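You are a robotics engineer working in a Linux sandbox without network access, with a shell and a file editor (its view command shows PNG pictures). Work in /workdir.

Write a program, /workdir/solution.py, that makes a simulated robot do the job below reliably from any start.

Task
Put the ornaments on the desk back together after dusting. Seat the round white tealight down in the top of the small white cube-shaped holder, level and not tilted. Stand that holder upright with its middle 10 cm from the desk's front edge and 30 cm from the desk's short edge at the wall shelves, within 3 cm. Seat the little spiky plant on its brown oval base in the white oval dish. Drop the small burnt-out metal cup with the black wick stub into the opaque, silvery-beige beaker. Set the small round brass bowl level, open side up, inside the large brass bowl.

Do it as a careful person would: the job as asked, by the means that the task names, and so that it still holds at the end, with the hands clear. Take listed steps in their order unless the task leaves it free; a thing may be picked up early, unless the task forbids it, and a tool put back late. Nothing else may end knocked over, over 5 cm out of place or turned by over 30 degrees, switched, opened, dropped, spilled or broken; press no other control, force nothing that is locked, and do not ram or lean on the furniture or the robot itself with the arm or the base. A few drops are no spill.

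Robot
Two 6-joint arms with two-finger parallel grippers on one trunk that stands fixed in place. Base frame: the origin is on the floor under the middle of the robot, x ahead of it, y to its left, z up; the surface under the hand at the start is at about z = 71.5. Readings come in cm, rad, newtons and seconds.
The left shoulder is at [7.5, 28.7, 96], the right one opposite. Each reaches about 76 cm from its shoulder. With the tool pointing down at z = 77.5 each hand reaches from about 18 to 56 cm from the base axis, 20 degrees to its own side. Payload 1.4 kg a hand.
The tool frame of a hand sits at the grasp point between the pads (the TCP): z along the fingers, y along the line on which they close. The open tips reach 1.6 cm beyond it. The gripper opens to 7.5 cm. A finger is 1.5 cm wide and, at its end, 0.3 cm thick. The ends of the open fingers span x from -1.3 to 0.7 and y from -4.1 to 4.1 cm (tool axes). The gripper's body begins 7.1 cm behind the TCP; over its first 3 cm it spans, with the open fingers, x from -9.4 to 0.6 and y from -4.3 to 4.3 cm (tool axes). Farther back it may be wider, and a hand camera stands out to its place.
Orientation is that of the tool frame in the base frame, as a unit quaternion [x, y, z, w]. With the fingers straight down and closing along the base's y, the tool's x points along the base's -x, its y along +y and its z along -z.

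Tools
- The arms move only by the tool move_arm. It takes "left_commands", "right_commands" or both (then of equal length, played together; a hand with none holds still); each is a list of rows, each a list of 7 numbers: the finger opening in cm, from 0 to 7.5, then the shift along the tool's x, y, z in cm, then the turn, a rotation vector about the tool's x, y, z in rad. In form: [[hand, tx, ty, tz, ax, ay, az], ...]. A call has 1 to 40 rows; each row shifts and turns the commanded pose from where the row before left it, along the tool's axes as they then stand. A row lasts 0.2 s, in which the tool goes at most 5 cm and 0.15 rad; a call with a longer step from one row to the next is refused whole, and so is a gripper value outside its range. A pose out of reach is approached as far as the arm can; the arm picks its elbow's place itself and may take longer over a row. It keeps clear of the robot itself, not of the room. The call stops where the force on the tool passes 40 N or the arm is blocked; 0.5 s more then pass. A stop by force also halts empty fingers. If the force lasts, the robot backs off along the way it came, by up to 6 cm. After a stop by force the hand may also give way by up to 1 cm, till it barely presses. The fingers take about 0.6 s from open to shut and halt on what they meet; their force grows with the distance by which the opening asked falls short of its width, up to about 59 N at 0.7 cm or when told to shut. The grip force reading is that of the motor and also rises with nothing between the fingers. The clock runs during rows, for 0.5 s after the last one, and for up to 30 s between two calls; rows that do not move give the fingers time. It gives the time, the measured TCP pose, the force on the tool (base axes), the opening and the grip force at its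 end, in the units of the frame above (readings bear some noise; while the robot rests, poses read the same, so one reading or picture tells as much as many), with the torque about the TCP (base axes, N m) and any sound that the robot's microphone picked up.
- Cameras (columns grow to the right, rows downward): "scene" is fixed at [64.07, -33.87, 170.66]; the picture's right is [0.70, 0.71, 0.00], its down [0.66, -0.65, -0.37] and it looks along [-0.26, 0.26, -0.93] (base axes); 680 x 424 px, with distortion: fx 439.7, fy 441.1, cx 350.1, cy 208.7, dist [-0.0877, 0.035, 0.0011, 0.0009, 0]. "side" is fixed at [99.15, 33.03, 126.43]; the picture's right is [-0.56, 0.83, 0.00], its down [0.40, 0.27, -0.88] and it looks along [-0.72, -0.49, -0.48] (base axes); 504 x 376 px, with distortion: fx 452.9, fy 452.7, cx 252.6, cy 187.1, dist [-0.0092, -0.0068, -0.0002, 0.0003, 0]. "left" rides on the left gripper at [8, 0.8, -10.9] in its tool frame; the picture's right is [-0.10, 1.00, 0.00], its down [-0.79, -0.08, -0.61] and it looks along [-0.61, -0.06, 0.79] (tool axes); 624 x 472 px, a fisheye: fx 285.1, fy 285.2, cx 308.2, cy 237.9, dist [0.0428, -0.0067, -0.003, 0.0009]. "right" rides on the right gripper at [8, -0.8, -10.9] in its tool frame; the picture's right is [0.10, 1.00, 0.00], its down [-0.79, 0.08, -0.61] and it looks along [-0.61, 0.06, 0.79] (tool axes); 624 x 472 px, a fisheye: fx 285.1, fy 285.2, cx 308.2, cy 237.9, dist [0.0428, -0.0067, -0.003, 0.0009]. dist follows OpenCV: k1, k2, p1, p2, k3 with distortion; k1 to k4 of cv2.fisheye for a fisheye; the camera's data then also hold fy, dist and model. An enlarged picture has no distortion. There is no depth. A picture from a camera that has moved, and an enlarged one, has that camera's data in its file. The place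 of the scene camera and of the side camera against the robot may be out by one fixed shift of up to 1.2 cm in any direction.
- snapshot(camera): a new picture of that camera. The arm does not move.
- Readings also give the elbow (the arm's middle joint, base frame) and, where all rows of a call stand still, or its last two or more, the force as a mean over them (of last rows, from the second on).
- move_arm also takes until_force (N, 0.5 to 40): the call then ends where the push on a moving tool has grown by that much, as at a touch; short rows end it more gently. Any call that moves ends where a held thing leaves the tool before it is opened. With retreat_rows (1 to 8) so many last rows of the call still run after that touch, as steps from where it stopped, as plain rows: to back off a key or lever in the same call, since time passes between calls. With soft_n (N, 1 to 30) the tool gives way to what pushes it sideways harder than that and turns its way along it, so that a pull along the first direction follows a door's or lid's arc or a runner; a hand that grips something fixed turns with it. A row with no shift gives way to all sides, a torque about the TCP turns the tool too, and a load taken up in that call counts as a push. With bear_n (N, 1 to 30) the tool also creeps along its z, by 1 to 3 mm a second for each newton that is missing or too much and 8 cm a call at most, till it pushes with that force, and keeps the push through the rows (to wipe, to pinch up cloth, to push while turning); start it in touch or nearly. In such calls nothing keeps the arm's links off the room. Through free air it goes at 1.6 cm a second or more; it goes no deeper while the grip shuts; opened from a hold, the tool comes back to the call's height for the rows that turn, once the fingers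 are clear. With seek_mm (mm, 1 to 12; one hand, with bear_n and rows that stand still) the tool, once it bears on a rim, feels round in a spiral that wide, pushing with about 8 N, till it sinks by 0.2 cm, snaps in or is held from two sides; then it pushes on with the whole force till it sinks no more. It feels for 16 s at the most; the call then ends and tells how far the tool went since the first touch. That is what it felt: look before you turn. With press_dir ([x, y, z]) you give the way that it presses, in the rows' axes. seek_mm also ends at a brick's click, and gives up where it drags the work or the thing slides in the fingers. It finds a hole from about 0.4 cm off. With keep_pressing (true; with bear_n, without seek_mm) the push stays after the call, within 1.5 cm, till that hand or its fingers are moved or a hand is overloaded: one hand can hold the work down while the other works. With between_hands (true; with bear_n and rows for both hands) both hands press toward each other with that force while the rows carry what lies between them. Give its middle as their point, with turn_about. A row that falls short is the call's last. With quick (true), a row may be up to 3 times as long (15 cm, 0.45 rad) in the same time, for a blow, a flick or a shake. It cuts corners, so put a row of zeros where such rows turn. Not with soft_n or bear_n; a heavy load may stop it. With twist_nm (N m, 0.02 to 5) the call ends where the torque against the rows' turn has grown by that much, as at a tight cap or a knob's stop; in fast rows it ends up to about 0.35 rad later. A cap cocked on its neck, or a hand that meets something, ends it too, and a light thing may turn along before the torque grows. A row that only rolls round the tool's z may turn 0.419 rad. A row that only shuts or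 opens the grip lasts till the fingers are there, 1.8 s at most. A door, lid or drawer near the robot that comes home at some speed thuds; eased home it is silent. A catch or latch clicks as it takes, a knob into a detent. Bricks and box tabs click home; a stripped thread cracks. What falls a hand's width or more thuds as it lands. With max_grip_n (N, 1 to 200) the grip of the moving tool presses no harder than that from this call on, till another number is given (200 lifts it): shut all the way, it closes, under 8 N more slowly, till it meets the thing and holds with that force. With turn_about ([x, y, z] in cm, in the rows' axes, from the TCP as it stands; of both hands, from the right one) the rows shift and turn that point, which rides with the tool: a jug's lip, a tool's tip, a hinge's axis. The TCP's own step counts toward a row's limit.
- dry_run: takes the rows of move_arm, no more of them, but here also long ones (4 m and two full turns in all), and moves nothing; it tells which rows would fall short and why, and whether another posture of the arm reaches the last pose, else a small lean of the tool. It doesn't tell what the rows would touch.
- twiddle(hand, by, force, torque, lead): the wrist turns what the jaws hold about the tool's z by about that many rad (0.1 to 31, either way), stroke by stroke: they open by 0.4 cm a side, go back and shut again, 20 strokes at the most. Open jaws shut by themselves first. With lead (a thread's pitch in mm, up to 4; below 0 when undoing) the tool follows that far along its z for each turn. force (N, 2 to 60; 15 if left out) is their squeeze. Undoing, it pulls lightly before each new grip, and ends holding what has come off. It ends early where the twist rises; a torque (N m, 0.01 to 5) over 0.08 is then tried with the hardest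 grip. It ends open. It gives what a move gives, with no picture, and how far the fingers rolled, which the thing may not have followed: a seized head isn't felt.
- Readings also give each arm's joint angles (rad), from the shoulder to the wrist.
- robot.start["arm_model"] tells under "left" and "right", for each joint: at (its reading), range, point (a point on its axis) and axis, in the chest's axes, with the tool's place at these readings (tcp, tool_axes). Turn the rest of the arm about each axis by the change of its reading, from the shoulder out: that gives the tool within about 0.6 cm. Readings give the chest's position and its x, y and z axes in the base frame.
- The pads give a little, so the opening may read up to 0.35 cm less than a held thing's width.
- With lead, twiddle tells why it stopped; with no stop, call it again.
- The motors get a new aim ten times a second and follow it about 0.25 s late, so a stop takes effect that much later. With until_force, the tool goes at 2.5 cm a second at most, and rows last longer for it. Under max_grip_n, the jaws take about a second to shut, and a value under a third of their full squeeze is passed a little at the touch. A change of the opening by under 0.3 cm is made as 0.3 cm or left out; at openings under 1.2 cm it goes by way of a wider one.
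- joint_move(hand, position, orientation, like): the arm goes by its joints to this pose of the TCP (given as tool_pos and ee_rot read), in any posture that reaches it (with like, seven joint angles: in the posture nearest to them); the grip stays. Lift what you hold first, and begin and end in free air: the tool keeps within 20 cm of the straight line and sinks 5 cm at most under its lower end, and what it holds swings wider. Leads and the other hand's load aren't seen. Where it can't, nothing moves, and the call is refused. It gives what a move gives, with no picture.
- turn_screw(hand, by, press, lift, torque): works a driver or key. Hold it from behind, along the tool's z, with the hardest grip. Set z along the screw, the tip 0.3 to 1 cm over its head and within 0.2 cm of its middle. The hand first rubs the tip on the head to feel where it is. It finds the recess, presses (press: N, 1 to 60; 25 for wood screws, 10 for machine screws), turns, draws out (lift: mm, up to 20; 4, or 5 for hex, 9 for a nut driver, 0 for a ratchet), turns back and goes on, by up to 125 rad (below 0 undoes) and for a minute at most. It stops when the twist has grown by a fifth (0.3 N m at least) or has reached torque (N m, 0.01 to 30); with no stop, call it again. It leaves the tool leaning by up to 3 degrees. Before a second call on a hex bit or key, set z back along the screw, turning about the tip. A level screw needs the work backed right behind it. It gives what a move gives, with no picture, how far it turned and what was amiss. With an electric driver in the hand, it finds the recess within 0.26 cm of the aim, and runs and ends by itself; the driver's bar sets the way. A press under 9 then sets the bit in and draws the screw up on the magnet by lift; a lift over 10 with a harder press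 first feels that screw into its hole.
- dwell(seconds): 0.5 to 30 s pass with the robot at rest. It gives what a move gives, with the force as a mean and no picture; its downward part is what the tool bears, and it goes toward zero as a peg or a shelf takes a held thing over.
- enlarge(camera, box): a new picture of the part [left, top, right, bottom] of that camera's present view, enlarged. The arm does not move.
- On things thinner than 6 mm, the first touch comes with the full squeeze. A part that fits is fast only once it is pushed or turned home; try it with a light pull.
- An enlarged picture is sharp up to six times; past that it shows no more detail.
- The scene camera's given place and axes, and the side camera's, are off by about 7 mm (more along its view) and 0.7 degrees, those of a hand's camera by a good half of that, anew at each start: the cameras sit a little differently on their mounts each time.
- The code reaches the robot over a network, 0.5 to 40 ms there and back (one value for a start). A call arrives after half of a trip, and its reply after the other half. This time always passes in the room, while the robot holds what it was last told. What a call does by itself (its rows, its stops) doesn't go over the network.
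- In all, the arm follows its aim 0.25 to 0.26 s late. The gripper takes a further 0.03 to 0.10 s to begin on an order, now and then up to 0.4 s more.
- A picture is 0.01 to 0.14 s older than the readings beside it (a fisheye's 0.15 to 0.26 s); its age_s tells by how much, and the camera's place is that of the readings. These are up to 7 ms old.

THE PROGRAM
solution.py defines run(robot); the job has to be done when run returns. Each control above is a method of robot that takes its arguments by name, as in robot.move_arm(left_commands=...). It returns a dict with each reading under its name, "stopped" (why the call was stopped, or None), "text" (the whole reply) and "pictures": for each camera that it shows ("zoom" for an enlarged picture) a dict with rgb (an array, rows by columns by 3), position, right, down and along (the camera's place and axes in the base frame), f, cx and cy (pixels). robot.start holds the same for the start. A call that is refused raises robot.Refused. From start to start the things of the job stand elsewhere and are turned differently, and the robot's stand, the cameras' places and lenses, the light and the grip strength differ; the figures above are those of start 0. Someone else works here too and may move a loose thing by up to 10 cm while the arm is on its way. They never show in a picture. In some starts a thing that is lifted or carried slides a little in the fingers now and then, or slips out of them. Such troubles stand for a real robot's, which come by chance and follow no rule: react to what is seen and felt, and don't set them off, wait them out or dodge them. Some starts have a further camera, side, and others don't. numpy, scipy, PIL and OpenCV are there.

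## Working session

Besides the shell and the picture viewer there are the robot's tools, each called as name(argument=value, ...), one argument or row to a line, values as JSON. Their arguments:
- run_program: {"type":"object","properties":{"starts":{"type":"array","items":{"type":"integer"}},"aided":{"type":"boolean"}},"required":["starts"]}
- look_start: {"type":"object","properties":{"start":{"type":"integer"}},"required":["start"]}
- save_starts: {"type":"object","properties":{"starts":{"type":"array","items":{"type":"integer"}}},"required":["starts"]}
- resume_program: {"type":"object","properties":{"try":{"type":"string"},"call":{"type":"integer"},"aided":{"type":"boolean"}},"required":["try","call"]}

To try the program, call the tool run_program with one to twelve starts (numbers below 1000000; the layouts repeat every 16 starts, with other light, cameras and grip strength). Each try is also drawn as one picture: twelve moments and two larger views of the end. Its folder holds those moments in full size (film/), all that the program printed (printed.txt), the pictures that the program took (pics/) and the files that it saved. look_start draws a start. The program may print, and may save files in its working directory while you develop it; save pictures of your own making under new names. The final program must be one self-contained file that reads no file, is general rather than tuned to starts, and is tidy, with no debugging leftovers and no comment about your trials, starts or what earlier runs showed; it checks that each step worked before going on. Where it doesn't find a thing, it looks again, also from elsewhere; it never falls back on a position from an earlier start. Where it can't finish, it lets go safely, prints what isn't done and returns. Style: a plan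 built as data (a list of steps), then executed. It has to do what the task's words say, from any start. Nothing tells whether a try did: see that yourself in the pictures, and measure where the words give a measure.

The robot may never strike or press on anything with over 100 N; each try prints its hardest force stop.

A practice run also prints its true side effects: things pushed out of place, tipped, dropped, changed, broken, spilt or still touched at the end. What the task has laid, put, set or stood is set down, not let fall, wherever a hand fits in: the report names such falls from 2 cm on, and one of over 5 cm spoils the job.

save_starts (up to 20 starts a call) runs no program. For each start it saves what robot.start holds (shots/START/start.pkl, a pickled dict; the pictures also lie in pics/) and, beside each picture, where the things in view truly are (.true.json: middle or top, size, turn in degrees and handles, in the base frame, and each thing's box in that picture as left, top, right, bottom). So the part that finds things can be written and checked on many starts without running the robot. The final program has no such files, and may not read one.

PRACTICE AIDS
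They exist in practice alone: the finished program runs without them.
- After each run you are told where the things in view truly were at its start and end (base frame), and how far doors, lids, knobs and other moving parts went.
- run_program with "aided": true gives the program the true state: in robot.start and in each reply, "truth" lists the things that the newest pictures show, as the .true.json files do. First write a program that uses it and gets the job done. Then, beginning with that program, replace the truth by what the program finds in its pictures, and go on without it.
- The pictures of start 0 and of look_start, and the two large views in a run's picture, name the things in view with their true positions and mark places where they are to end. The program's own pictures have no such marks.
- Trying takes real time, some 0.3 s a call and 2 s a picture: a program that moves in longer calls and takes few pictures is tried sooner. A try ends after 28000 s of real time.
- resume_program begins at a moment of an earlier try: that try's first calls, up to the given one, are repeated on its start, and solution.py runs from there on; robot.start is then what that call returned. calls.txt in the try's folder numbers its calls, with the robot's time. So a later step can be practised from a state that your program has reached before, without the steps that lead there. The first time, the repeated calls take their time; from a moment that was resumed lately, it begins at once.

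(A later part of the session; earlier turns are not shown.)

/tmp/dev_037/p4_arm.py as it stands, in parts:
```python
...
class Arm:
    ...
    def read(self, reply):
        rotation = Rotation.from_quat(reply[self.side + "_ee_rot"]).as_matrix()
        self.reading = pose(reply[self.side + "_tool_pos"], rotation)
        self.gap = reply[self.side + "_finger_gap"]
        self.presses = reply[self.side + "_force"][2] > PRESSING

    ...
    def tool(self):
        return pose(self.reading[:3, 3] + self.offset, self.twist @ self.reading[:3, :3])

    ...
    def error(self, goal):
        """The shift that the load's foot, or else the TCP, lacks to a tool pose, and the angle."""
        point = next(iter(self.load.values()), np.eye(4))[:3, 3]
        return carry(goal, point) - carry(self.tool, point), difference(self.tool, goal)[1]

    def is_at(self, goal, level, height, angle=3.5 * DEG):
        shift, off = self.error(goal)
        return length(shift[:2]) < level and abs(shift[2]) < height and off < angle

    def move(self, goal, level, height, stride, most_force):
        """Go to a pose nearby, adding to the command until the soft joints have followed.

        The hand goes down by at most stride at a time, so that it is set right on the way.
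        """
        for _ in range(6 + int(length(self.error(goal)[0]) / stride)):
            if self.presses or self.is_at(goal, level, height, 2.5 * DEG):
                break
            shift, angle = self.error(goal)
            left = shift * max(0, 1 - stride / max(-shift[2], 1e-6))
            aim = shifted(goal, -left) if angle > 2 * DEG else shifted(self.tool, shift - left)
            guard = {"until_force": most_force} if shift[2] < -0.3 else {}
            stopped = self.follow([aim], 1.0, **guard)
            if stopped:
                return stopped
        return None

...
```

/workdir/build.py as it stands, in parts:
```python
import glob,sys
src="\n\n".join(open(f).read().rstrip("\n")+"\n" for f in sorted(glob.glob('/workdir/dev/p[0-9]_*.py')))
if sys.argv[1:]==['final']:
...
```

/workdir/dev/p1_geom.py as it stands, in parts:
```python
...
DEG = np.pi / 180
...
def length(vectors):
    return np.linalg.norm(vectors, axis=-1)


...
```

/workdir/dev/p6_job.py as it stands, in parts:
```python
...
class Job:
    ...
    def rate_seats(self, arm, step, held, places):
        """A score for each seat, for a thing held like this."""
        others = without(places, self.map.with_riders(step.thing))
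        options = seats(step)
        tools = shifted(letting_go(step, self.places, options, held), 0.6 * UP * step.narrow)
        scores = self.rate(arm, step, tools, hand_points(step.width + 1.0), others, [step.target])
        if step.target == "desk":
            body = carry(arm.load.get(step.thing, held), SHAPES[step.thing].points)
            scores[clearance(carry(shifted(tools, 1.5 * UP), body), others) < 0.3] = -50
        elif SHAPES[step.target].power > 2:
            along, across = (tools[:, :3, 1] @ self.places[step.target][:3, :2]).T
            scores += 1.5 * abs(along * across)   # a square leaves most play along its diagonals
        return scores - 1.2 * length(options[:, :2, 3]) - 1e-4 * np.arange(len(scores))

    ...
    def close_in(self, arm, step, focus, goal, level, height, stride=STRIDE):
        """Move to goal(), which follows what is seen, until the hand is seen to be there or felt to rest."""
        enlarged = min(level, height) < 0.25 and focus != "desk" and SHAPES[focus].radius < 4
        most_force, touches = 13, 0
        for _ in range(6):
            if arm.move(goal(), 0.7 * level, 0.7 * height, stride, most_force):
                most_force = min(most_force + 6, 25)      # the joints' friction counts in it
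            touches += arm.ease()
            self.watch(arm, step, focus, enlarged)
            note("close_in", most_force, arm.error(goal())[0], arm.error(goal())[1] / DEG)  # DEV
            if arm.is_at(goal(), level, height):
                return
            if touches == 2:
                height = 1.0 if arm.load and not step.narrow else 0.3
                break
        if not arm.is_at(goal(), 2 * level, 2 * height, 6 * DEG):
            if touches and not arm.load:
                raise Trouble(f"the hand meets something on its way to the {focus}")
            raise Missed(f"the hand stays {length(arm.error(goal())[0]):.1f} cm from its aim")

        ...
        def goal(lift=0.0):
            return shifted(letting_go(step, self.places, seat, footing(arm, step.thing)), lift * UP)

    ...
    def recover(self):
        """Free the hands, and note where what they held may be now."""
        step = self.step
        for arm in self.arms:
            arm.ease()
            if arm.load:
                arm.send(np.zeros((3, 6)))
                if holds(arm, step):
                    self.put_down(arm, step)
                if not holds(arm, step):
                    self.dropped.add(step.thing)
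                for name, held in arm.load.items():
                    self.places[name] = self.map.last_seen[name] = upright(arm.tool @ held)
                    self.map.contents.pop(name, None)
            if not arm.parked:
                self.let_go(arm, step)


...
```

```bash
cd /workdir && cat > dev/t53.py <<'EOF'
import glob,re,sys,collections
# rounds per close_in and moves per round, from the logs
rounds=collections.Counter(); moves=collections.Counter()
for d in sorted(glob.glob('runs/0[34][1456]_start*')):
    try: L=open(d+'/log.txt').read().split('\n')
    except: continue
    m=0; seq=[]
    for l in L:
        if l.startswith('   m'): m+=1
        if 'close_in' in l:
            moves[m]+=1
        if l.startswith('#') and 'drift' in l: last=m
        if 'close_in' in l or (l.startswith('#') and ('inspect' in l or 'grip' in l or 'set_down' in l)): m=0
    n=sum('close_in' in l for l in L)
    print(d[5:],n,[l[:60] for l in L if 'hand stays' in l], end=' | ')
print(); print(sorted(moves.items()))
EOF
python dev/t53.py; grep -h "close_in" runs/044_start12[1245]/log.txt | cut -c1-60 | head -70
```

```text
031_start1012 22 [] | 031_start1016 30 [] | 031_start35 28 [] | 031_start5 24 [] | 031_start77 20 [] | 031_start79 21 [] | 031_start82 19 [] | 031_start88 28 ['#66 96s TROUBLE the hand stays 0.6 cm from its aim'] | 031_start89 21 [] | 031_start90 19 [] | 031_start91 20 [] | 031_start92 22 [] | 034_start91 3 [] | 035_start100 20 [] | 035_start101 18 [] | 035_start102 20 [] | 035_start103 17 [] | 035_start104 26 ['#61 91s TROUBLE the hand stays 0.7 cm from its aim'] | 035_start93 17 [] | 035_start94 21 [] | 035_start95 19 [] | 035_start96 21 [] | 035_start97 20 [] | 035_start98 18 [] | 035_start99 21 [] | 036_start105 24 [] | 036_start106 21 [] | 036_start107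 21 [] | 036_start108 18 [] | 036_start109 18 [] | 036_start110 18 [] | 036_start111 20 [] | 036_start112 25 [] | 036_start113 29 ['#179 262s MOVED the hand stays 2.5 cm from its aim', '#199 292s MOVED the hand stays 2.0 cm from its aim'] | 036_start114 18 [] | 036_start115 17 [] | 036_start120 23 [] | 041_start91 3 [] | 044_start113 18 [] | 044_start121 19 [] | 044_start122 18 [] | 044_start123 25 ['#73 112s MOVED the hand stays 0.4 cm from its aim'] | 044_start124 24 [] | 044_start125 21 [] | 044_start126 19 [] | 044_start127 19 [] | 044_start128 21 [] | 044_start129 19 [] | 044_start130 17 [] | 044_start131 19 [] | 
[(1, 46), (2, 245), (3, 59), (4, 86), (5, 205), (6, 182), (7, 77), (8, 61), (9, 24), (10, 19), (11, 4), (12, 1)]
#22 42s close_in 13 [ 0.12  0.09 -0.04] 0.22
#27 48s close_in 13 [-0.13  0.09  0.36] 0.69
#35 57s close_in 13 [-0.21  0.12 -0.19] 0.60
#51 83s close_in 13 [ 0.15 -0.01  0.25] 1.43
#55 86s close_in 13 [ 0.1  -0.   -0.02] 1.61
#64 97s close_in 13 [ 0.05 -0.11 -0.12] 1.90
#87 140s close_in 13 [ 0.01 -0.12  0.  ] 0.66
#90 144s close_in 13 [-0.05 -0.2   0.01] 1.04
#100 164s close_in 13 [0.14 0.08 0.21] 0.77
#127 215s close_in 13 [0.06 0.08 0.02] 0.37
#130 220s close_in 13 [ 0.04  0.02 -0.09] 0.42
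#143 250s close_in 13 [0.01 0.06 0.07] 1.04
#170 296s close_in 13 [ 0.06 -0.19  0.23] 0.54
#174 300s close_in 13 [-0.08 -0.02  0.03] 1.34
#183 317s close_in 13 [ 0.08 -0.28 -0.23] 1.40
#189 324s close_in 13 [-0.07 -0.08 -0.13] 1.06
#212 367s close_in 13 [-0.13  0.22  0.24] 0.78
#215 371s close_in 13 [ 0.09 -0.04  0.07] 0.72
#232 400s close_in 13 [ 0.    0.13 -0.08] 1.50
#22 47s close_in 13 [ 0.09 -0.08  0.12] 0.67
#26 52s close_in 13 [ 0.07 -0.01 -0.26] 0.84
#29 54s close_in 13 [0.06 0.   0.05] 0.68
#46 84s close_in 13 [-0.1   0.04 -0.12] 1.78
#53 92s close_in 13 [-0.07  0.05 -0.05] 1.57
#78 135s close_in 13 [ 0.08 -0.08  0.  ] 0.26
#81 140s close_in 13 [ 0.01 -0.08  0.  ] 0.43
#90 157s close_in 13 [0.11 0.13 0.01] 1.45
#118 208s close_in 13 [-0.24  0.11 -0.06] 1.11
#121 213s close_in 13 [-0.15 -0.06  0.11] 1.50
#134 237s close_in 13 [-0.18  0.11  0.19] 0.64
#163 286s close_in 13 [-0.03 -0.02 -0.01] 0.42
#167 290s close_in 13 [-0.16 -0.03  0.01] 0.71
#178 312s close_in 13 [-0.07  0.01  0.07] 0.78
#183 318s close_in 13 [-0.03 -0.08  0.01] 1.09
#208 363s close_in 13 [-0.05  0.05  0.02] 0.70
#211 368s close_in 13 [0.01 0.05 0.21] 0.78
#225 391s close_in 13 [-0.02 -0.11  0.25] 0.66
#22 45s close_in 13 [-0.06 -0.29 -0.04] 0.63
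#26 50s close_in 13 [ 0.16 -0.16  0.31] 0.69
#30 54s close_in 13 [-0.25  0.04 -0.44] 0.95
#34 58s close_in 13 [0.19 0.09 0.44] 0.67
#39 63s close_in 13 [ 0.07  0.2  -0.02] 0.69
#51 82s close_in 13 [ 0.06 -0.02 -0.27] 1.10
#60 92s close_in 13 [ 0.11 -0.02  0.09] 1.29
#86 144s close_in 13 [ 0.02 -0.09  0.01] 0.91
#89 149s close_in 13 [-0.01 -0.   -0.04] 0.64
#97 164s close_in 13 [-0.01 -0.17 -0.  ] 0.92
#125 220s close_in 13 [ 0.34 -0.04  0.2 ] 0.22
#128 226s close_in 13 [ 0.17 -0.03 -0.08] 1.21
#137 243s close_in 13 [-0.22  0.16 -0.24] 0.86
#166 294s close_in 13 [ 0.15 -0.13  0.03] 0.91
#169 299s close_in 13 [-0.   -0.03 -0.02] 1.10
#182 326s close_in 13 [ 0.2  -0.58  0.02] 2.31
#186 332s close_in 13 [-0.25  0.08  0.09] 0.87
#216 386s close_in 13 [0.23 0.03 0.07] 0.51
#220 391s close_in 13 [ 0.06 -0.07  0.02] 0.75
#230 408s close_in 13 [-0.07  0.12  0.13] 1.47
#239 419s close_in 13 [-0.01 -0.02 -0.  ] 1.50
#264 459s close_in 13 [0.   0.16 0.23] 0.25
#267 464s close_in 13 [ 0.03 -0.01 -0.11] 0.20
#280 487s close_in 13 [-0.1   0.01  0.07] 0.43
#22 42s close_in 13 [ 0.07 -0.17 -0.09] 0.39
#30 52s close_in 13 [ 0.07 -0.23  0.06] 0.44
#43 72s close_in 13 [0.   0.13 0.28] 0.34
#51 81s close_in 13 [0.08 0.01 0.1 ] 0.52
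#62 94s close_in 13 [-0.17 -0.13 -0.39] 1.58
#65 97s close_in 13 [-0.06 -0.03  0.02] 1.46
#88 139s close_in 13 [-0.11  0.13  0.04] 0.71
#91 144s close_in 13 [-0.04  0.09  0.11] 0.60
#101 160s close_in 13 [-0.01 -0.02  0.33] 1.43
```

```bash
cd /workdir && cp -r dev /tmp/dev_044 && python - <<'EOF'
import sys; sys.path.insert(0,'/workdir/dev'); from ed import sub
sub('p4_arm.py', '''        The hand goes down by at most stride at a time, so that it is set right on the way.
        """
        for _ in range(6 + int(length(self.error(goal)[0]) / stride)):
            if self.presses or self.is_at(goal, level, height, 2.5 * DEG):
''', '''        The hand goes down by at most stride at a time, so that it is set right on the way.
        Joints that stick and slip make no step as small as one likes, so the demand eases as it goes on.
        """
        for share in np.linspace(0.6, 1.1, 6 + int(length(self.error(goal)[0]) / stride)):
            if self.presses or self.is_at(goal, share * level, share * height, 2.5 * DEG):
''')
sub('p6_job.py', '''        for _ in range(6):
            if arm.move(goal(), 0.7 * level, 0.7 * height, stride, most_force):
''', '''        for slack in (1, 1, 1.25, 1.5, 1.75, 2):
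            if arm.move(goal(), slack * level, slack * height, stride, most_force):
''')
sub('p6_job.py', '''            if arm.is_at(goal(), level, height):
                return
            if touches == 2:''', '''            if arm.is_at(goal(), slack * level, slack * height):
                return
            if touches == 2:''')
sub('p6_job.py', '''        return scores - 1.2 * length(options[:, :2, 3]) - 1e-4 * np.arange(len(scores))''',
'''        if arm.load:
            scores -= 0.25 * length(tools[:, :3, 1] - arm.tool[:3, 1])
        return scores - 1.2 * length(options[:, :2, 3]) - 1e-4 * np.arange(len(scores))''')
EOF
python build.py && cat dev/p1_geom.py
```

```text
1893 lines
"""Put the ornaments on the desk back together.

The fixed camera maps the desk. A hand's camera is matched against that map before every close
move, which gives the hand's true pose and notices things that were moved. The job is the list
PLAN; each step is checked by sight and repeated if it does not hold.

Lengths are in cm, angles in rad, poses are 4 x 4 matrices in the frame of the map.
"""
from collections import Counter, defaultdict
from dataclasses import dataclass, field, replace
from functools import cached_property
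from itertools import product

import cv2
import numpy as np
from scipy.spatial.transform import Rotation

DESK_Z = 71.5
UP = np.array([0.0, 0.0, 1.0])
DEG = np.pi / 180
WIDE_OPEN = 7.5


class Trouble(Exception):
    """What was seen or felt does not agree with what the step expects."""


class Missed(Trouble):
    """A thing has moved or the hand is off its aim, so the move has to be planned anew."""


# ---------------------------------------------------------------- geometry

def turn(vector):
    return Rotation.from_rotvec(vector).as_matrix()


def turn_vector(matrix):
    return Rotation.from_matrix(matrix).as_rotvec()


def pose(position=(0, 0, 0), rotation=np.eye(3)):
    position, rotation = np.asarray(position, float), np.asarray(rotation, float)
    out = np.zeros(np.broadcast_shapes(position.shape[:-1], rotation.shape[:-2]) + (4, 4))
    out[..., :3, :3], out[..., :3, 3], out[..., 3, 3] = rotation, position, 1
    return out


def standing(x, y, z, yaw=0.0):
    return pose([x, y, z], turn(yaw * UP))


def turns(angles):
    return pose(rotation=turn(np.outer(angles, UP)))


def inverse(placed):
    back = np.swapaxes(placed[..., :3, :3], -1, -2)
    return pose(-(back @ placed[..., :3, 3:])[..., 0], back)


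def carry(placed, points):
    """Points given in a pose's own frame, seen from outside."""
    points = np.asarray(points, float)
    if placed.ndim == 2:
        return points @ placed[:3, :3].T + placed[:3, 3]
    return points @ np.swapaxes(placed[..., :3, :3], -1, -2) + placed[..., None, :3, 3]


def shifted(placed, shift):
    out = placed.copy()
    out[..., :3, 3] += shift
    return out


def nudged(placed, change, pivot):
    """A pose shifted by change[:3] and turned by change[3:] about a point."""
    return pose(pivot + change[:3], turn(change[3:])) @ pose(-pivot) @ placed


def nudge_between(a, b, pivot):
    """The change that nudges pose a onto pose b."""
    motion = b @ inverse(a)
    return np.r_[carry(motion, pivot) - pivot, turn_vector(motion[:3, :3])]


def yaw_of(placed):
    return np.arctan2(placed[1, 0], placed[0, 0])


def upright(placed):
    return standing(*placed[:2, 3], DESK_Z, yaw_of(placed))


def tilt_of(placed):
    return np.arccos(np.clip(placed[2, 2], -1, 1))


def swing_of(placed):
    return -np.arcsin(placed[2, 0])


def length(vectors):
    return np.linalg.norm(vectors, axis=-1)


def unit(vectors):
    return vectors / (length(vectors)[..., None] + 1e-12)


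def wrap(angle):
    return (angle + np.pi) % (2 * np.pi) - np.pi


# ---------------------------------------------------------------- the things

@dataclass
class Shape:
    """An upright body made of level rings (half length, half width, height), foot first."""
    wall: list
    rims: list = field(default_factory=list)      # rings that show as lines from above
    hollow: list = field(default_factory=list)    # inner rings, floor first
    marks: list = field(default_factory=list)     # rings that show inside the hollow
    power: float = 2                              # 2 is round or oval, more is squarer
    symmetry: float = 0                           # turn after which it looks the same; 0: any
    tuft: "Shape" = None
    offset: float = 0                             # of the rings' middle along x
    brown: bool = False                           # told from its own shadow by hue
    rough: float = 0                              # how far the real outline strays from the rings

    @property
    def height(self):
        return self.wall[-1][2]

    @property
    def floor(self):
        return self.hollow[0][2]

    @property
    def waist(self):
        return UP * max(self.wall)[2]

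    @property
    def radius(self):
        return max(ring[0] for ring in self.wall) * 2 ** (0.5 - 1 / self.power)

    def ring(self, a, b, z, count=48):
        angle = (np.arange(count) + 0.5) * 2 * np.pi / count
        c, s = np.cos(angle), np.sin(angle)
        k = (abs(c) ** self.power + abs(s) ** self.power) ** (-1 / self.power)
        return np.c_[self.offset + a * c * k, b * s * k, np.full(count, z)]

    def beyond(self, rings, points):
        """Level distance of points outside a stack of rings; negative inside."""
        a, b, z = np.transpose(rings)
        x, y = abs(points[..., 0] - self.offset), abs(points[..., 1])
        a, b = np.interp(points[..., 2], z, a), np.interp(points[..., 2], z, b)
        size = ((x / a) ** self.power + (y / b) ** self.power) ** (1 / self.power) + 1e-9
        slope = np.hypot((x / a / size) ** (self.power - 1) / a, (y / b / size) ** (self.power - 1) / b)
        return np.maximum((size - 1) / (slope + 1e-9), -b)

    def distance(self, points, filled=False):
        """Rough distance of points from the material, or from the filled body; negative within it."""
        side, above = self.beyond(self.wall, points), points[..., 2] - self.height
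        if self.hollow and not filled:
            side = np.maximum(side, np.minimum(-self.beyond(self.hollow, points), points[..., 2] - self.floor))
        above = np.maximum(above, self.wall[0][2] - points[..., 2])
        gap = np.where((side > 0) & (above > 0), np.hypot(side, above), np.maximum(side, above))
        return np.minimum(gap, self.tuft.distance(points)) if self.tuft else gap

    @cached_property
    def skin(self):
        """Points of the wall in rows by height, with their outward normals."""
        a, b, z = np.transpose(self.wall)
        levels = np.linspace(z[0], z[-1], max(4, int(2.5 * (z[-1] - z[0]))))
        grid = np.array([self.ring(np.interp(h, z, a), np.interp(h, z, b), h) for h in levels])
        around = np.roll(grid, -1, 1) - np.roll(grid, 1, 1)
        return grid, unit(np.cross(around, np.gradient(grid, axis=0)))

    @cached_property
    def points(self):
        """A few points of the outside, enough to keep it clear of other things."""
        rings = [self.ring(*ring, 16) for ring in self.wall]
        return np.vstack(rings + [self.tuft.points] if self.tuft else rings)

    def swung(self, angle):
        """The body turned about its waist, its +x end down."""
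        return nudged(np.eye(4), np.array([0, 0, 0, 0, angle, 0]), self.waist)

    def righted(self, swing):
        """The swung body turned upright about the low edge of its foot."""
        edge = np.array([np.sign(swing) * self.wall[0][0], 0, 0])
        return nudged(np.eye(4), np.array([0, 0, 0, 0, -swing, 0]), edge)

    def outline(self, eye):
        """Points on the lines seen from eye, and the lines' directions there."""
        grid, normals = self.skin
        facing = (normals * unit(eye - grid)).sum(-1)
        points, tangents = [], []
        for after, step in ((np.roll(facing, -1, 1), np.roll(grid, -1, 1) - grid),
                            (np.r_[facing[1:], facing[-1:]], np.r_[grid[1:], grid[-1:]] - grid)):
            flips = facing * after < 0
            share = facing[flips] / (facing[flips] - after[flips])
            points.append(grid[flips] + share[:, None] * step[flips])
            tangents.append(unit(np.cross(normals[flips], eye - points[-1])))
        for ring in [self.wall[0]] + self.rims + self.marks:
            line = self.ring(*ring, 96 if ring[0] > 7 else 48)
            shown = facing[0] > 0.1 if ring is self.wall[0] else np.ones(len(line), bool)
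            if ring in self.marks:
                exits = line + (eye - line) * (self.height - ring[2]) / max(eye[2] - ring[2], 1e-3)
                shown = self.beyond(self.hollow, exits) < -0.12
            points.append(line[shown])
            tangents.append(unit(np.roll(line, -1, 0) - np.roll(line, 1, 0))[shown])
        return np.vstack(points), np.vstack(tangents)

    def hides(self, points, eye):
        """Which points lie behind the body."""
        ways = unit(eye - points)
        nearest = ((UP * self.height / 2 - points) * ways).sum(1)
        span = np.hypot(self.radius, self.height) * np.linspace(-1, 1, 48)
        path = points[:, None] + np.maximum(nearest[:, None] + span, 0.15)[..., None] * ways[:, None]
        low = path[..., 2] < self.height
        inside = (self.beyond(self.wall, path) < 0.1) & (path[..., 2] > 0)
        if not self.hollow:
            return (inside & low).any(1)
        return ((inside[:, 1:] != inside[:, :-1]) & low[:, 1:]).any(1)


class DeskShape:
    """The desk's front edge (along -y) and its short edge (along x), from their corner."""
    THICKNESS = 2.5
    brown, rough, symmetry = False, 0, 2 * np.pi

    def outline(self, eye):
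        points, tangents = [], []
        for along, reach, face_shows in ((np.array([0, -1.0, 0]), 100, eye[0] < 0),
                                         (np.array([1.0, 0, 0]), 38, eye[1] > 0)):
            points.append(np.arange(1.0, reach)[:, None] * along - UP * self.THICKNESS * face_shows)
            tangents.append(np.tile(along, (reach - 1, 1)))
        return np.vstack(points), np.vstack(tangents)


class FingersShape:
    """The edges of the wide open fingers that their own camera sees, in the tool frame."""
    SLICES = np.array([(-3.0, -3.65, 1.54), (-2.0, -3.09, 1.12), (-1.0, -2.44, 0.72),
                       (0.0, -1.83, 0.55), (0.8, -1.15, 0.4), (1.6, -0.45, 0.26)])
    brown, rough = False, 0

    def outline(self, eye):
        z = np.arange(-2.9, 1.55, 0.2)
        low, thick = (np.interp(z, self.SLICES[:, 0], column) for column in self.SLICES.T[1:])
        pad, share = np.full(len(z), WIDE_OPEN / 2), np.linspace(0.2, 0.8, 4)[:, None]
        corner = np.array([0.7, WIDE_OPEN / 2, 1.6])
        edges = [np.c_[np.full(len(z), 0.7), pad + thick, z], np.c_[low, pad, z],
                 corner + share * [-1.15, 0, 0], corner + share * [0, 0.3, 0]]
        edges += [edge * [1, -1, 1] for edge in edges]
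        return np.vstack(edges), np.vstack([unit(np.gradient(edge, axis=0)) for edge in edges])


SHAPES = {
    "tealight": Shape(wall=[(1.88, 1.88, 0), (1.9, 1.9, 1.5)], rims=[(1.89, 1.89, 1.5)],
                      hollow=[(1.84, 1.84, 1.27), (1.85, 1.85, 1.5)], marks=[(1.84, 1.84, 1.27)]),
    "burnt-out cup": Shape(wall=[(1.84, 1.84, 0), (1.86, 1.86, 1.5)], rims=[(1.85, 1.85, 1.5)],
                           hollow=[(1.8, 1.8, 0.05), (1.82, 1.82, 1.5)], marks=[(0.57, 0.57, 0.15)]),
    "holder": Shape(wall=[(2.3, 2.3, 0), (2.63, 2.63, 6.0)], rims=[(2.58, 2.58, 5.83), (2.25, 2.25, 5.9)],
                    hollow=[(2.1, 2.1, 3.8), (2.24, 2.24, 6.0)], marks=[(2.1, 2.1, 3.95)],
                    power=18, symmetry=np.pi / 2),
    "plant": Shape(wall=[(3.3, 1.65, 0), (4.8, 2.6, 1.5), (5.1, 2.7, 3.0), (5.3, 2.9, 4.5), (4.6, 2.4, 5.6),
                         (2.0, 0.9, 6.5), (0.3, 0.2, 6.9)], symmetry=np.pi, offset=-0.1, brown=True, rough=0.25,
                   tuft=Shape(wall=[(0.7, 0.7, 6.0), (1.2, 1.2, 8.5), (2.8, 2.8, 11.5)], offset=3.0)),
    "dish": Shape(wall=[(6.2, 3.3, 0), (8.45, 4.85, 2.0), (9.75, 5.38, 4.0), (9.8, 5.35, 5.45)],
                  rims=[(9.78, 5.35, 5.45)], symmetry=np.pi, rough=0.12,
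                  hollow=[(5.0, 2.75, 0.6), (7.9, 4.2, 2.2), (9.2, 4.95, 4.0), (9.5, 5.1, 5.5)]),
    "beaker": Shape(wall=[(3.2, 3.2, 0), (4.05, 4.05, 1.5), (4.18, 4.18, 4.0), (4.14, 4.14, 7.0), (3.95, 3.95, 9.5)],
                    rims=[(3.95, 3.95, 9.5), (3.7, 3.7, 9.5)], hollow=[(3.4, 3.4, 0.8), (3.7, 3.7, 9.5)], rough=0.1),
    "small bowl": Shape(wall=[(2.9, 2.9, 0), (5.3, 5.3, 1.3), (6.45, 6.45, 2.7), (7.15, 7.15, 4), (7.6, 7.6, 5.35)],
                        rims=[(7.6, 7.6, 5.35)], rough=0.12,
                        hollow=[(2.7, 2.7, 0.3), (5.1, 5.1, 1.5), (6.25, 6.25, 2.8), (7.35, 7.35, 5.35)]),
    "large bowl": Shape(wall=[(4.2, 4.2, 0), (7.45, 7.45, 1.8), (9.2, 9.2, 3.8), (10.15, 10.15, 5.7),
                              (10.65, 10.65, 7.5)], rims=[(10.65, 10.65, 7.5)], rough=0.15,
                        hollow=[(3.8, 3.8, 0.4), (7.3, 7.3, 2.1), (9, 9, 3.9), (9.9, 9.9, 5.7), (10.35, 10.35, 7.5)]),
    "desk": DeskShape(),
    "fingers": FingersShape(),
}

# One finger as slices (z, least x, greatest x, thickness) in the tool frame, tip first.
FINGER = np.array([(1.6, -0.8, 0.7, 0.3), (0.0, -2.4, 0.7, 0.55), (-1.5, -3.8, 0.7, 0.95),
                   (-3.0, -5.6, 0.7, 1.55), (-4.4, -9.4, 0.7, 2.3), (-6.0, -9.4, 0.7, 2.3)])


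def finger_points(gap, side):
    z = np.linspace(FINGER[0, 0], FINGER[-1, 0], 9)
    low, high, thick = (np.interp(-z, -FINGER[:, 0], column) for column in FINGER.T[1:])
    return np.array([(low[i] + share * (high[i] - low[i]), side * (gap / 2 + outer * thick[i]), z[i])
                     for i, share, outer in product(range(len(z)), (0, 0.5, 1), (0, 1))])


BODY_POINTS = np.array(list(product(np.linspace(-9.4, 0.6, 5), np.linspace(-4.3, 4.3, 5), (-6.6, -9.0))))
REAR_POINTS = np.array(list(product((7.3, 9.0, 10.7), (-2.2, 0, 2.2), (-10.3, -13.0)))
                       + list(product((1.5, 4.5), (-1, 1), (-11.7,)))
                       + list(product((-8.0, -4.3, -0.6), (-3.5, 3.5), (-14.0, -19.0))))
HAND_CORNERS = np.array([*product((-9.4, 0.7), (-6, 6), [-5]), *product([10.7], (-2.2, 2.2), (-10.3, -13))])
SIGHT_POINTS = np.vstack([np.linspace((8, 0, -10.9), aim, 8)[1:5] for aim in ((0, -3, 1.6), (0, 3, 1.6), (3, 0, 1.6))])


def hand_points(gap):
    return np.vstack([finger_points(gap, -1), finger_points(gap, 1), BODY_POINTS, REAR_POINTS])
```

run_program(
  starts=[123,132,133,134,135,136,137,138,139,140,141,142],
  aided=true,
)

```text
start 123: the program ran to its end; ended at 411 s after 221 calls; force stops 0; side effects: none; picture: runs/045_start123/film.png
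truly, at the start (base frame, cm): tealight middle [37.7, 6.6, 72.3], turned 36.0 degrees; tealight holder top [39.4, -0.9, 75.3], turned 63.0 degrees; tealight holder middle [39.4, -0.9, 74.5], turned 63.0 degrees; desk top [76.5, -35.0, 71.5], turned -90.0 degrees; air plant middle [38.1, 30.1, 77.2], turned -115.0 degrees; white dish top [55.0, 20.0, 72.1], turned -90.0 degrees; spent tealight middle [36.1, -9.3, 72.3], turned 79.0 degrees; candle glass middle [50.1, -4.0, 76.2], turned 91.0 degrees; small metal bowl middle [42.5, -24.0, 74.2], turned -90.0 degrees; metal bowl top [63.0, -24.0, 71.9], turned -90.0 degrees; large metal bowl middle [63.0, -24.0, 75.2], turned -90.0 degrees
truly, at the end (base frame, cm): tealight middle [44.7, 9.8, 76.1], turned 20.0 degrees; tealight holder top [44.4, 9.7, 75.3], turned 61.0 degrees; tealight holder middle [44.4, 9.7, 74.5], turned 61.0 degrees; desk top [76.5, -35.0, 71.5], turned -90.0 degrees; air plant middle [55.3, 19.6, 77.8], turned -79.0 degrees; white dish top [55.0, 20.0, 72.1], turned -90.0 degrees; spent tealight middle [50.0, -4.2, 73.1], turned 79.0 degrees; candle glass middle [50.1, -4.0, 76.2], turned 91.0 degrees; small metal bowl middle [63.3, -24.2, 74.6], turned -86.0 degrees; metal bowl top [63.0, -24.0, 71.9], turned -90.0 degrees; timer dial middle [45.4, -76.6, 75.9], turned to 0.0 degrees (shut 0.0, open 270.0)
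truly, parts that move: timer dial turns from 0 (shut) to 270 (open) degrees: 0 at the start, 0 to 0 on the way, 0 at the end
All done.

start 132: the program ran to its end; ended at 436 s after 254 calls; force stops 0; side effects: none; picture: runs/045_start132/film.png
truly, at the start (base frame, cm): tealight middle [53.2, 9.7, 72.3], turned 179.0 degrees; tealight holder top [40.4, 4.1, 75.3], turned -3.0 degrees; tealight holder middle [40.4, 4.1, 74.5], turned -3.0 degrees; desk top [71.5, -30.0, 71.5], turned -90.0 degrees; air plant middle [35.2, 28.4, 77.2], turned -17.0 degrees; white dish top [49.6, 29.4, 72.1], turned -98.0 degrees; spent tealight middle [37.9, -3.2, 72.3], turned -2.0 degrees; candle glass middle [50.5, -1.0, 76.2], turned -87.0 degrees; small metal bowl middle [35.6, -18.6, 74.2], turned -175.0 degrees; metal bowl top [57.8, -18.1, 71.9], turned 178.0 degrees; large metal bowl middle [57.8, -18.1, 75.2], turned 178.0 degrees; oval dish middle [49.6, 29.4, 74.3], turned -98.0 degrees
truly, at the end (base frame, cm): tealight middle [39.0, 14.8, 76.1], turned 153.0 degrees; tealight holder top [38.9, 14.8, 75.3], turned 0.0 degrees; tealight holder middle [38.9, 14.8, 74.5], turned 0.0 degrees; desk top [71.5, -30.0, 71.5], turned -90.0 degrees; air plant middle [49.7, 27.7, 77.8], turned -85.0 degrees; spent tealight middle [50.5, -0.8, 73.1], turned 5.0 degrees; candle glass middle [50.5, -1.0, 76.2], turned -87.0 degrees; small metal bowl middle [58.2, -18.0, 74.6], turned 139.0 degrees; metal bowl top [57.8, -18.2, 71.9], turned 178.0 degrees; timer dial middle [40.4, -71.6, 75.9], turned to 0.0 degrees (shut 0.0, open 270.0); stretch timer middle [40.0, -75.0, 73.3], turned -90.0 degrees; start key middle [38.7, -79.5, 75.1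], slid to -0.0 (shut 0.0, open 0.2)
truly, parts that move: timer dial turns from 0 (shut) to 270 (open) degrees: 0 at the start, 0 to 0 on the way, 0 at the end; start key slides from 0 (shut) to 2 (open) mm: -0 at the start, -0 to -0 on the way, -0 at the end
All done.

start 133: the program ran to its end; ended at 393 s after 213 calls; force stops 0; side effects: none; picture: runs/045_start133/film.png
truly, at the start (base frame, cm): tealight middle [46.3, 10.5, 72.3], turned 78.0 degrees; tealight holder top [33.5, -1.5, 75.3], turned -16.0 degrees; tealight holder middle [33.5, -1.5, 74.5], turned -16.0 degrees; air plant middle [32.0, 30.0, 77.2], turned 105.0 degrees; white dish top [44.4, 25.0, 72.1], turned -80.0 degrees; spent tealight middle [31.8, -9.5, 72.3], turned -116.0 degrees; candle glass middle [44.6, -2.1, 76.2], turned -36.0 degrees; small metal bowl middle [33.5, -30.5, 74.2], turned 89.0 degrees; metal bowl top [53.0, -24.0, 71.9], turned -90.0 degrees; oval dish middle [44.4, 25.0, 74.3], turned -80.0 degrees; large metal bowl middle [53.0, -24.0, 75.2], turned -90.0 degrees; massage ball middle [61.0, -1.0, 75.2], turned -90.0 degrees; massage ball middle [61.0, 7.0, 75.2], turned -90.0 degrees; ball tray middle [61.0, 3.0, 73.0], turned -90.0 degrees
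truly, at the end (base frame, cm): tealight middle [34.4, 10.0, 76.1], turned 94.0 degrees; tealight holder top [34.3, 10.1, 75.3], turned -28.0 degrees; tealight holder middle [34.3, 10.1, 74.5], turned -28.0 degrees; desk top [66.5, -35.0, 71.5], turned -90.0 degrees; air plant middle [44.6, 24.8, 77.8], turned 98.0 degrees; spent tealight middle [44.5, -2.3, 73.1], turned -116.0 degrees; candle glass middle [44.6, -2.1, 76.2], turned -36.0 degrees; small metal bowl middle [53.5, -23.8, 74.6], turned 68.0 degrees; metal bowl top [53.0, -24.0, 71.9], turned -90.0 degrees; timer dial middle [35.5, -76.5, 75.9], turned to 0.0 degrees (shut 0.0, open 270.0); stretch timer middle [35.0, -80.0, 73.3], turned -90.0 degrees; start key middle [33.7, -84.5, 75.1], slid to -0.0 (shut 0.0, open 0.2)
truly, parts that move: timer dial turns from 0 (shut) to 270 (open) degrees: 0 at the start, 0 to 0 on the way, 0 at the end; start key slides from 0 (shut) to 2 (open) mm: -0 at the start, -0 to -0 on the way, -0 at the end
All done.

start 134: the program ran to its end; ended at 430 s after 250 calls; force stops 0; side effects: none; picture: runs/045_start134/film.png
truly, at the start (base frame, cm): tealight middle [42.6, 4.3, 72.3], turned -41.0 degrees; tealight holder top [28.7, -1.8, 75.3], turned 63.0 degrees; tealight holder middle [28.7, -1.8, 74.5], turned 63.0 degrees; desk top [66.5, -35.0, 71.5], turned -90.0 degrees; air plant middle [29.3, 23.0, 77.2], turned -104.0 degrees; white dish top [43.9, 27.8, 72.1], turned 87.0 degrees; spent tealight middle [34.3, -8.9, 72.3], turned 109.0 degrees; candle glass middle [43.0, -7.1, 76.2], turned -170.0 degrees; small metal bowl middle [30.2, -30.1, 74.2], turned 86.0 degrees; metal bowl top [53.0, -24.0, 71.9], turned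 -90.0 degrees; oval dish middle [43.9, 27.8, 74.3], turned 87.0 degrees; large metal bowl middle [53.0, -24.0, 75.2], turned -90.0 degrees; massage ball middle [61.0, 7.0, 75.2], turned -90.0 degrees; massage ball middle [61.0, -1.0, 75.2], turned -90.0 degrees; ball tray middle [61.0, 3.0, 73.0], turned -90.0 degrees; dumbbell middle [64.0, 20.0, 74.1], turned 5.0 degrees
truly, at the end (base frame, cm): tealight middle [33.8, 9.7, 76.1], turned -172.0 degrees; tealight holder top [33.9, 9.8, 75.3], turned 62.0 degrees; tealight holder middle [33.9, 9.8, 74.5], turned 62.0 degrees; desk top [66.5, -35.0, 71.5], turned -90.0 degrees; air plant middle [44.0, 27.3, 77.8], turned -94.0 degrees; spent tealight middle [42.7, -7.0, 73.1], turned 102.0 degrees; candle glass middle [43.0, -7.1, 76.2], turned -170.0 degrees; small metal bowl middle [53.3, -23.6, 74.6], turned 44.0 degrees; metal bowl top [53.0, -24.0, 71.9], turned -90.0 degrees; timer dial middle [35.4, -76.6, 75.9], turned to 0.0 degrees (shut 0.0, open 270.0); stretch timer middle [35.0, -80.0, 73.3], turned -90.0 degrees; oval dish middle [43.9, 27.8, 74.3], turned 87.0 degrees; start key middle [33.7, -84.5, 75.1], slid to -0.0 (shut 0.0, open 0.2)
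truly, parts that move: timer dial turns from 0 (shut) to 270 (open) degrees: 0 at the start, 0 to 0 on the way, 0 at the end; start key slides from 0 (shut) to 2 (open) mm: -0 at the start, -0 to -0 on the way, -0 at the end
All done.

start 135: the program ran to its end; ended at 403 s after 252 calls; force stops 0; side effects: none; picture: runs/045_start135/film.png
truly, at the start (base frame, cm): tealight middle [53.8, 6.3, 72.3], turned 7.0 degrees; tealight holder top [31.7, 10.6, 75.3], turned -52.0 degrees; tealight holder middle [31.7, 10.6, 74.5], turned -52.0 degrees; desk top [71.5, -35.0, 71.5], turned -90.0 degrees; air plant middle [35.5, 34.0, 77.2], turned -152.0 degrees; white dish top [50.0, 20.0, 72.1], turned -90.0 degrees; spent tealight middle [31.9, -10.0, 72.3], turned -108.0 degrees; candle glass middle [48.0, -3.3, 76.2], turned -128.0 degrees; small metal bowl middle [36.4, -30.9, 74.2], turned -162.0 degrees; metal bowl top [58.0, -24.0, 71.9], turned -90.0 degrees; oval dish middle [50.0, 20.0, 74.3], turned -90.0 degrees; large metal bowl middle [58.0, -24.0, 75.2], turned -90.0 degrees; massage ball middle [66.0, 7.0, 75.2], turned -90.0 degrees; massage ball middle [66.0, -1.0, 75.2], turned -90.0 degrees
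truly, at the end (base frame, cm): tealight middle [39.3, 10.0, 76.1], turned -62.0 degrees; tealight holder top [39.4, 10.0, 75.3], turned -60.0 degrees; tealight holder middle [39.4, 10.0, 74.5], turned -60.0 degrees; desk top [71.5, -35.0, 71.5], turned -90.0 degrees; air plant middle [50.0, 19.7, 77.8], turned -91.0 degrees; spent tealight middle [47.9, -3.5, 73.1], turned -109.0 degrees; candle glass middle [48.0, -3.3, 76.2], turned -128.0 degrees; small metal bowl middle [58.4, -23.9, 74.6], turned 154.0 degrees; metal bowl top [58.0, -24.0, 71.9], turned -90.0 degrees; timer dial middle [40.4, -76.6, 75.9], turned to 0.0 degrees (shut 0.0, open 270.0); stretch timer middle [40.0, -80.0, 73.3], turned -90.0 degrees
truly, parts that move: timer dial turns from 0 (shut) to 270 (open) degrees: 0 at the start, 0 to 0 on the way, 0 at the end
All done.

start 136: the program ran to its end; ended at 422 s after 247 calls; force stops 0; side effects: none; picture: runs/045_start136/film.png
truly, at the start (base frame, cm): tealight middle [56.2, 16.5, 72.3], turned -69.0 degrees; tealight holder top [43.9, 3.5, 75.3], turned -22.0 degrees; tealight holder middle [43.9, 3.5, 74.5], turned -22.0 degrees; desk top [76.5, -30.0, 71.5], turned -90.0 degrees; air plant middle [38.9, 29.3, 77.2], turned -1.0 degrees; white dish top [51.7, 31.5, 72.1], turned -95.0 degrees; spent tealight middle [38.3, -7.7, 72.3], turned -14.0 degrees; candle glass middle [55.4, -0.3, 76.2], turned 33.0 degrees; small metal bowl middle [40.1, -24.3, 74.2], turned -87.0 degrees; metal bowl top [61.4, -19.2, 71.9], turned -174.0 degrees; oval dish middle [51.7, 31.5, 74.3], turned -95.0 degrees
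truly, at the end (base frame, cm): tealight middle [44.5, 15.5, 76.1], turned -91.0 degrees; tealight holder top [44.2, 15.5, 75.3], turned -45.0 degrees; tealight holder middle [44.2, 15.5, 74.5], turned -45.0 degrees; desk top [76.5, -30.0, 71.5], turned -90.0 degrees; air plant middle [52.0, 32.9, 77.8], turned 85.0 degrees; spent tealight middle [55.2, -0.6, 73.1], turned -13.0 degrees; candle glass middle [55.4, -0.3, 76.2], turned 33.0 degrees; small metal bowl middle [62.2, -19.6, 74.6], turned -30.0 degrees; metal bowl top [61.4, -19.2, 71.9], turned -174.0 degrees; stretch timer middle [45.0, -75.0, 73.3], turned -90.0 degrees; start key middle [43.7, -79.5, 75.1], slid to -0.0 (shut 0.0, open 0.2)
truly, parts that move: timer dial turns from 0 (shut) to 270 (open) degrees: 0 at the start, 0 to 0 on the way, 0 at the end; start key slides from 0 (shut) to 2 (open) mm: -0 at the start, -0 to -0 on the way, -0 at the end
All done.

start 137: the program ran to its end; ended at 413 s after 241 calls; force stops 0; side effects: none; picture: runs/045_start137/film.png
truly, at the start (base frame, cm): tealight middle [36.0, 4.9, 72.3], turned 128.0 degrees; tealight holder top [34.5, -6.8, 75.3], turned 98.0 degrees; tealight holder middle [34.5, -6.8, 74.5], turned 98.0 degrees; desk top [71.5, -40.0, 71.5], turned -90.0 degrees; air plant middle [36.0, 14.5, 77.2], turned 36.0 degrees; white dish top [51.3, 21.8, 72.1], turned -90.0 degrees; spent tealight middle [31.0, -15.6, 72.3], turned -149.0 degrees; candle glass middle [52.7, -7.9, 76.2], turned 129.0 degrees; small metal bowl middle [36.2, -30.2, 74.2], turned -161.0 degrees; metal bowl top [58.0, -29.0, 71.9], turned -90.0 degrees; oval dish middle [51.3, 21.8, 74.3], turned -90.0 degrees; large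 metal bowl middle [58.0, -29.0, 75.2], turned -90.0 degrees
truly, at the end (base frame, cm): tealight middle [39.0, 4.6, 76.1], turned -127.0 degrees; tealight holder top [38.9, 4.6, 75.3], turned 135.0 degrees; tealight holder middle [38.9, 4.6, 74.5], turned 135.0 degrees; desk top [71.5, -40.0, 71.5], turned -90.0 degrees; air plant middle [51.4, 21.3, 77.8], turned -89.0 degrees; spent tealight middle [52.7, -7.9, 73.1], turned -119.0 degrees; candle glass middle [52.7, -7.9, 76.2], turned 129.0 degrees; small metal bowl middle [58.4, -29.4, 74.6], turned -125.0 degrees; metal bowl top [58.0, -29.0, 71.9], turned -90.0 degrees; timer dial middle [40.4, -81.6, 75.9], turned to 0.0 degrees (shut 0.0, open 270.0)
truly, parts that move: timer dial turns from 0 (shut) to 270 (open) degrees: 0 at the start, 0 to 0 on the way, 0 at the end
All done.

start 138: the program ran to its end; ended at 432 s after 245 calls; force stops 0; side effects: none; picture: runs/045_start138/film.png
truly, at the start (base frame, cm): tealight middle [36.7, 9.3, 72.3], turned 54.0 degrees; tealight holder top [31.5, -11.9, 75.3], turned -174.0 degrees; tealight holder middle [31.5, -11.9, 74.5], turned -174.0 degrees; desk top [71.5, -35.0, 71.5], turned -90.0 degrees; air plant middle [32.9, 29.2, 77.2], turned -110.0 degrees; white dish top [50.1, 28.4, 72.1], turned -107.0 degrees; spent tealight middle [39.2, -14.0, 72.3], turned -150.0 degrees; candle glass middle [48.3, -1.7, 76.2], turned 94.0 degrees; small metal bowl middle [36.0, -34.4, 74.2], turned 86.0 degrees; metal bowl top [58.0, -24.0, 71.9], turned -90.0 degrees; large metal bowl middle [58.0, -24.0, 75.2], turned -90.0 degrees; oval dish middle [50.1, 28.4, 74.3], turned -107.0 degrees; massage ball middle [66.0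, -1.0, 75.2], turned -90.0 degrees
truly, at the end (base frame, cm): tealight middle [39.2, 10.0, 76.1], turned 40.0 degrees; tealight holder top [39.2, 10.0, 75.3], turned 166.0 degrees; tealight holder middle [39.2, 10.0, 74.5], turned 166.0 degrees; desk top [71.5, -35.0, 71.5], turned -90.0 degrees; air plant middle [50.4, 28.1, 77.8], turned -97.0 degrees; spent tealight middle [48.1, -1.8, 73.1], turned -149.0 degrees; candle glass middle [48.3, -1.7, 76.2], turned 94.0 degrees; small metal bowl middle [58.7, -24.0, 74.6], turned 47.0 degrees; metal bowl top [58.0, -24.0, 71.9], turned -90.0 degrees; timer dial middle [40.4, -76.6, 75.9], turned to 0.0 degrees (shut 0.0, open 270.0); stretch timer middle [40.0, -80.0, 73.3], turned -90.0 degrees
truly, parts that move: timer dial turns from 0 (shut) to 270 (open) degrees: 0 at the start, 0 to 0 on the way, 0 at the end; start key slides from 0 (shut) to 2 (open) mm: -0 at the start, -0 to -0 on the way, -0 at the end
All done.

start 139: the program ran to its end; ended at 430 s after 280 calls; force stops 0; side effects: none; picture: runs/045_start139/film.png
truly, at the start (base frame, cm): tealight middle [37.7, 6.6, 72.3], turned 36.0 degrees; tealight holder top [39.4, -0.9, 75.3], turned 63.0 degrees; tealight holder middle [39.4, -0.9, 74.5], turned 63.0 degrees; desk top [76.5, -35.0, 71.5], turned -90.0 degrees; air plant middle [38.1, 30.1, 77.2], turned -115.0 degrees; white dish top [55.0, 20.0, 72.1], turned -90.0 degrees; spent tealight middle [36.1, -9.3, 72.3], turned 79.0 degrees; candle glass middle [50.1, -4.0, 76.2], turned 91.0 degrees; small metal bowl middle [42.5, -24.0, 74.2], turned -90.0 degrees; metal bowl top [63.0, -24.0, 71.9], turned -90.0 degrees; oval dish middle [55.0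, 20.0, 74.3], turned -90.0 degrees
truly, at the end (base frame, cm): tealight middle [44.1, 9.8, 76.1], turned 17.0 degrees; tealight holder top [44.0, 9.7, 75.3], turned 60.0 degrees; tealight holder middle [44.0, 9.7, 74.5], turned 60.0 degrees; desk top [76.5, -35.0, 71.5], turned -90.0 degrees; air plant middle [54.8, 19.5, 77.8], turned -92.0 degrees; white dish top [55.0, 20.0, 72.1], turned -90.0 degrees; spent tealight middle [50.0, -4.2, 73.1], turned 78.0 degrees; candle glass middle [50.1, -4.0, 76.2], turned 91.0 degrees; small metal bowl middle [63.7, -24.2, 74.6], turned -86.0 degrees; metal bowl top [63.0, -24.0, 71.9], turned -90.0 degrees; timer dial middle [45.4, -76.6, 75.9], turned to 0.0 degrees (shut 0.0, open 270.0)
truly, parts that move: timer dial turns from 0 (shut) to 270 (open) degrees: 0 at the start, 0 to 0 on the way, 0 at the end
All done.

start 140: the program ran to its end; ended at 416 s after 251 calls; force stops 0; side effects: none; picture: runs/045_start140/film.png
truly, at the start (base frame, cm): tealight middle [36.4, 7.8, 72.3], turned -77.0 degrees; tealight holder top [39.5, -7.9, 75.3], turned 143.0 degrees; tealight holder middle [39.5, -7.9, 74.5], turned 143.0 degrees; desk top [71.5, -40.0, 71.5], turned -90.0 degrees; air plant middle [34.8, 19.1, 77.2], turned -78.0 degrees; white dish top [51.3, 23.1, 72.1], turned 97.0 degrees; spent tealight middle [30.9, -15.6, 72.3], turned 164.0 degrees; candle glass middle [52.5, -2.9, 76.2], turned 87.0 degrees; small metal bowl middle [37.5, -29.0, 74.2], turned -90.0 degrees; metal bowl top [58.0, -29.0, 71.9], turned -90.0 degrees; oval dish middle [51.3, 23.1, 74.3], turned 97.0 degrees
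truly, at the end (base frame, cm): tealight middle [39.2, 5.5, 76.1], turned 13.0 degrees; tealight holder top [39.2, 5.4, 75.3], turned -164.0 degrees; tealight holder middle [39.2, 5.4, 74.5], turned -164.0 degrees; desk top [71.5, -40.0, 71.5], turned -90.0 degrees; air plant middle [51.3, 22.5, 77.8], turned -88.0 degrees; white dish top [51.3, 23.1, 72.1], turned 97.0 degrees; spent tealight middle [52.3, -2.9, 73.1], turned -114.0 degrees; candle glass middle [52.5, -2.9, 76.2], turned 87.0 degrees; small metal bowl middle [58.4, -29.2, 74.6], turned -53.0 degrees; metal bowl top [58.0, -29.0, 71.9], turned -90.0 degrees; timer dial middle [40.4, -81.6, 75.9], turned to 0.0 degrees (shut 0.0, open 270.0)
truly, parts that move: timer dial turns from 0 (shut) to 270 (open) degrees: 0 at the start, 0 to 0 on the way, 0 at the end
All done.

start 141: the program ran to its end; ended at 410 s after 220 calls; force stops 0; side effects: none; picture: runs/045_start141/film.png
truly, at the start (base frame, cm): tealight middle [43.8, -4.3, 72.3], turned 103.0 degrees; tealight holder top [37.3, 6.5, 75.3], turned 90.0 degrees; tealight holder middle [37.3, 6.5, 74.5], turned 90.0 degrees; desk top [76.5, -35.0, 71.5], turned -90.0 degrees; air plant middle [42.0, 27.2, 77.2], turned -141.0 degrees; white dish top [55.0, 20.0, 72.1], turned -90.0 degrees; spent tealight middle [36.6, -3.3, 72.3], turned -5.0 degrees; candle glass middle [56.1, 1.0, 76.2], turned -76.0 degrees; small metal bowl middle [42.5, -24.0, 74.2], turned -90.0 degrees; metal bowl top [63.0, -24.0, 71.9], turned -90.0 degrees; oval dish middle [55.0, 20.0, 74.3], turned -90.0 degrees
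truly, at the end (base frame, cm): tealight middle [44.3, 9.9, 76.1], turned 66.0 degrees; tealight holder top [44.3, 9.8, 75.3], turned 60.0 degrees; tealight holder middle [44.3, 9.8, 74.5], turned 60.0 degrees; desk top [76.5, -35.0, 71.5], turned -90.0 degrees; air plant middle [55.6, 19.8, 77.8], turned -82.0 degrees; spent tealight middle [56.1, 1.3, 73.1], turned -3.0 degrees; candle glass middle [56.1, 1.0, 76.2], turned -76.0 degrees; small metal bowl middle [63.8, -24.4, 74.6], turned -43.0 degrees; metal bowl top [63.0, -24.0, 71.9], turned -90.0 degrees; timer dial middle [45.4, -76.6, 75.9], turned to 0.0 degrees (shut 0.0, open 270.0)
truly, parts that move: timer dial turns from 0 (shut) to 270 (open) degrees: 0 at the start, 0 to 0 on the way, 0 at the end
All done.

start 142: the program ran to its end; ended at 491 s after 259 calls; force stops 0; side effects: none; picture: runs/045_start142/film.png
truly, at the start (base frame, cm): tealight middle [31.0, 6.5, 72.3], turned 2.0 degrees; tealight holder top [29.9, -2.8, 75.3], turned 62.0 degrees; tealight holder middle [29.9, -2.8, 74.5], turned 62.0 degrees; desk top [66.5, -35.0, 71.5], turned -90.0 degrees; air plant middle [32.3, 32.0, 77.2], turned 135.0 degrees; white dish top [45.0, 20.0, 72.1], turned -90.0 degrees; spent tealight middle [28.4, -11.5, 72.3], turned 2.0 degrees; candle glass middle [39.7, -5.2, 76.2], turned 92.0 degrees; small metal bowl middle [29.6, -33.0, 74.2], turned -89.0 degrees; metal bowl top [53.0, -24.0, 71.9], turned -90.0 degrees; oval dish middle [45.0, 20.0, 74.3], turned -90.0 degrees; large metal bowl middle [53.0, -24.0, 75.2], turned -90.0 degrees; massage ball middle [61.0, 7.0, 75.2], turned -90.0 degrees; massage ball middle [61.0, -1.0, 75.2], turned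 -90.0 degrees; ball tray middle [61.0, 3.0, 73.0], turned -90.0 degrees; dumbbell middle [64.0, 20.0, 74.1], turned 5.0 degrees
truly, at the end (base frame, cm): tealight middle [33.5, 10.5, 76.1], turned -138.0 degrees; tealight holder top [33.6, 10.4, 75.3], turned 45.0 degrees; tealight holder middle [33.6, 10.4, 74.5], turned 45.0 degrees; desk top [66.5, -35.0, 71.5], turned -90.0 degrees; air plant middle [44.9, 19.9, 77.8], turned 89.0 degrees; spent tealight middle [39.4, -4.9, 73.1], turned 22.0 degrees; candle glass middle [39.7, -5.2, 76.2], turned 92.0 degrees; small metal bowl middle [52.8, -23.5, 74.6], turned -141.0 degrees; metal bowl top [53.0, -24.0, 71.9], turned -90.0 degrees; timer dial middle [35.4, -76.6, 75.9], turned to 0.0 degrees (shut 0.0, open 270.0); stretch timer middle [35.0, -80.0, 73.3], turned -90.0 degrees; start key middle [33.7, -84.5, 75.1], slid to -0.0 (shut 0.0, open 0.2)
truly, parts that move: timer dial turns from 0 (shut) to 270 (open) degrees: 0 at the start, 0 to 0 on the way, 0 at the end; start key slides from 0 (shut) to 2 (open) mm: -0 at the start, -0 to -0 on the way, -0 at the end
Setback: the right arm stopped on its way (stopped in row 9 (right hand): the held thing left the t
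All done.
```

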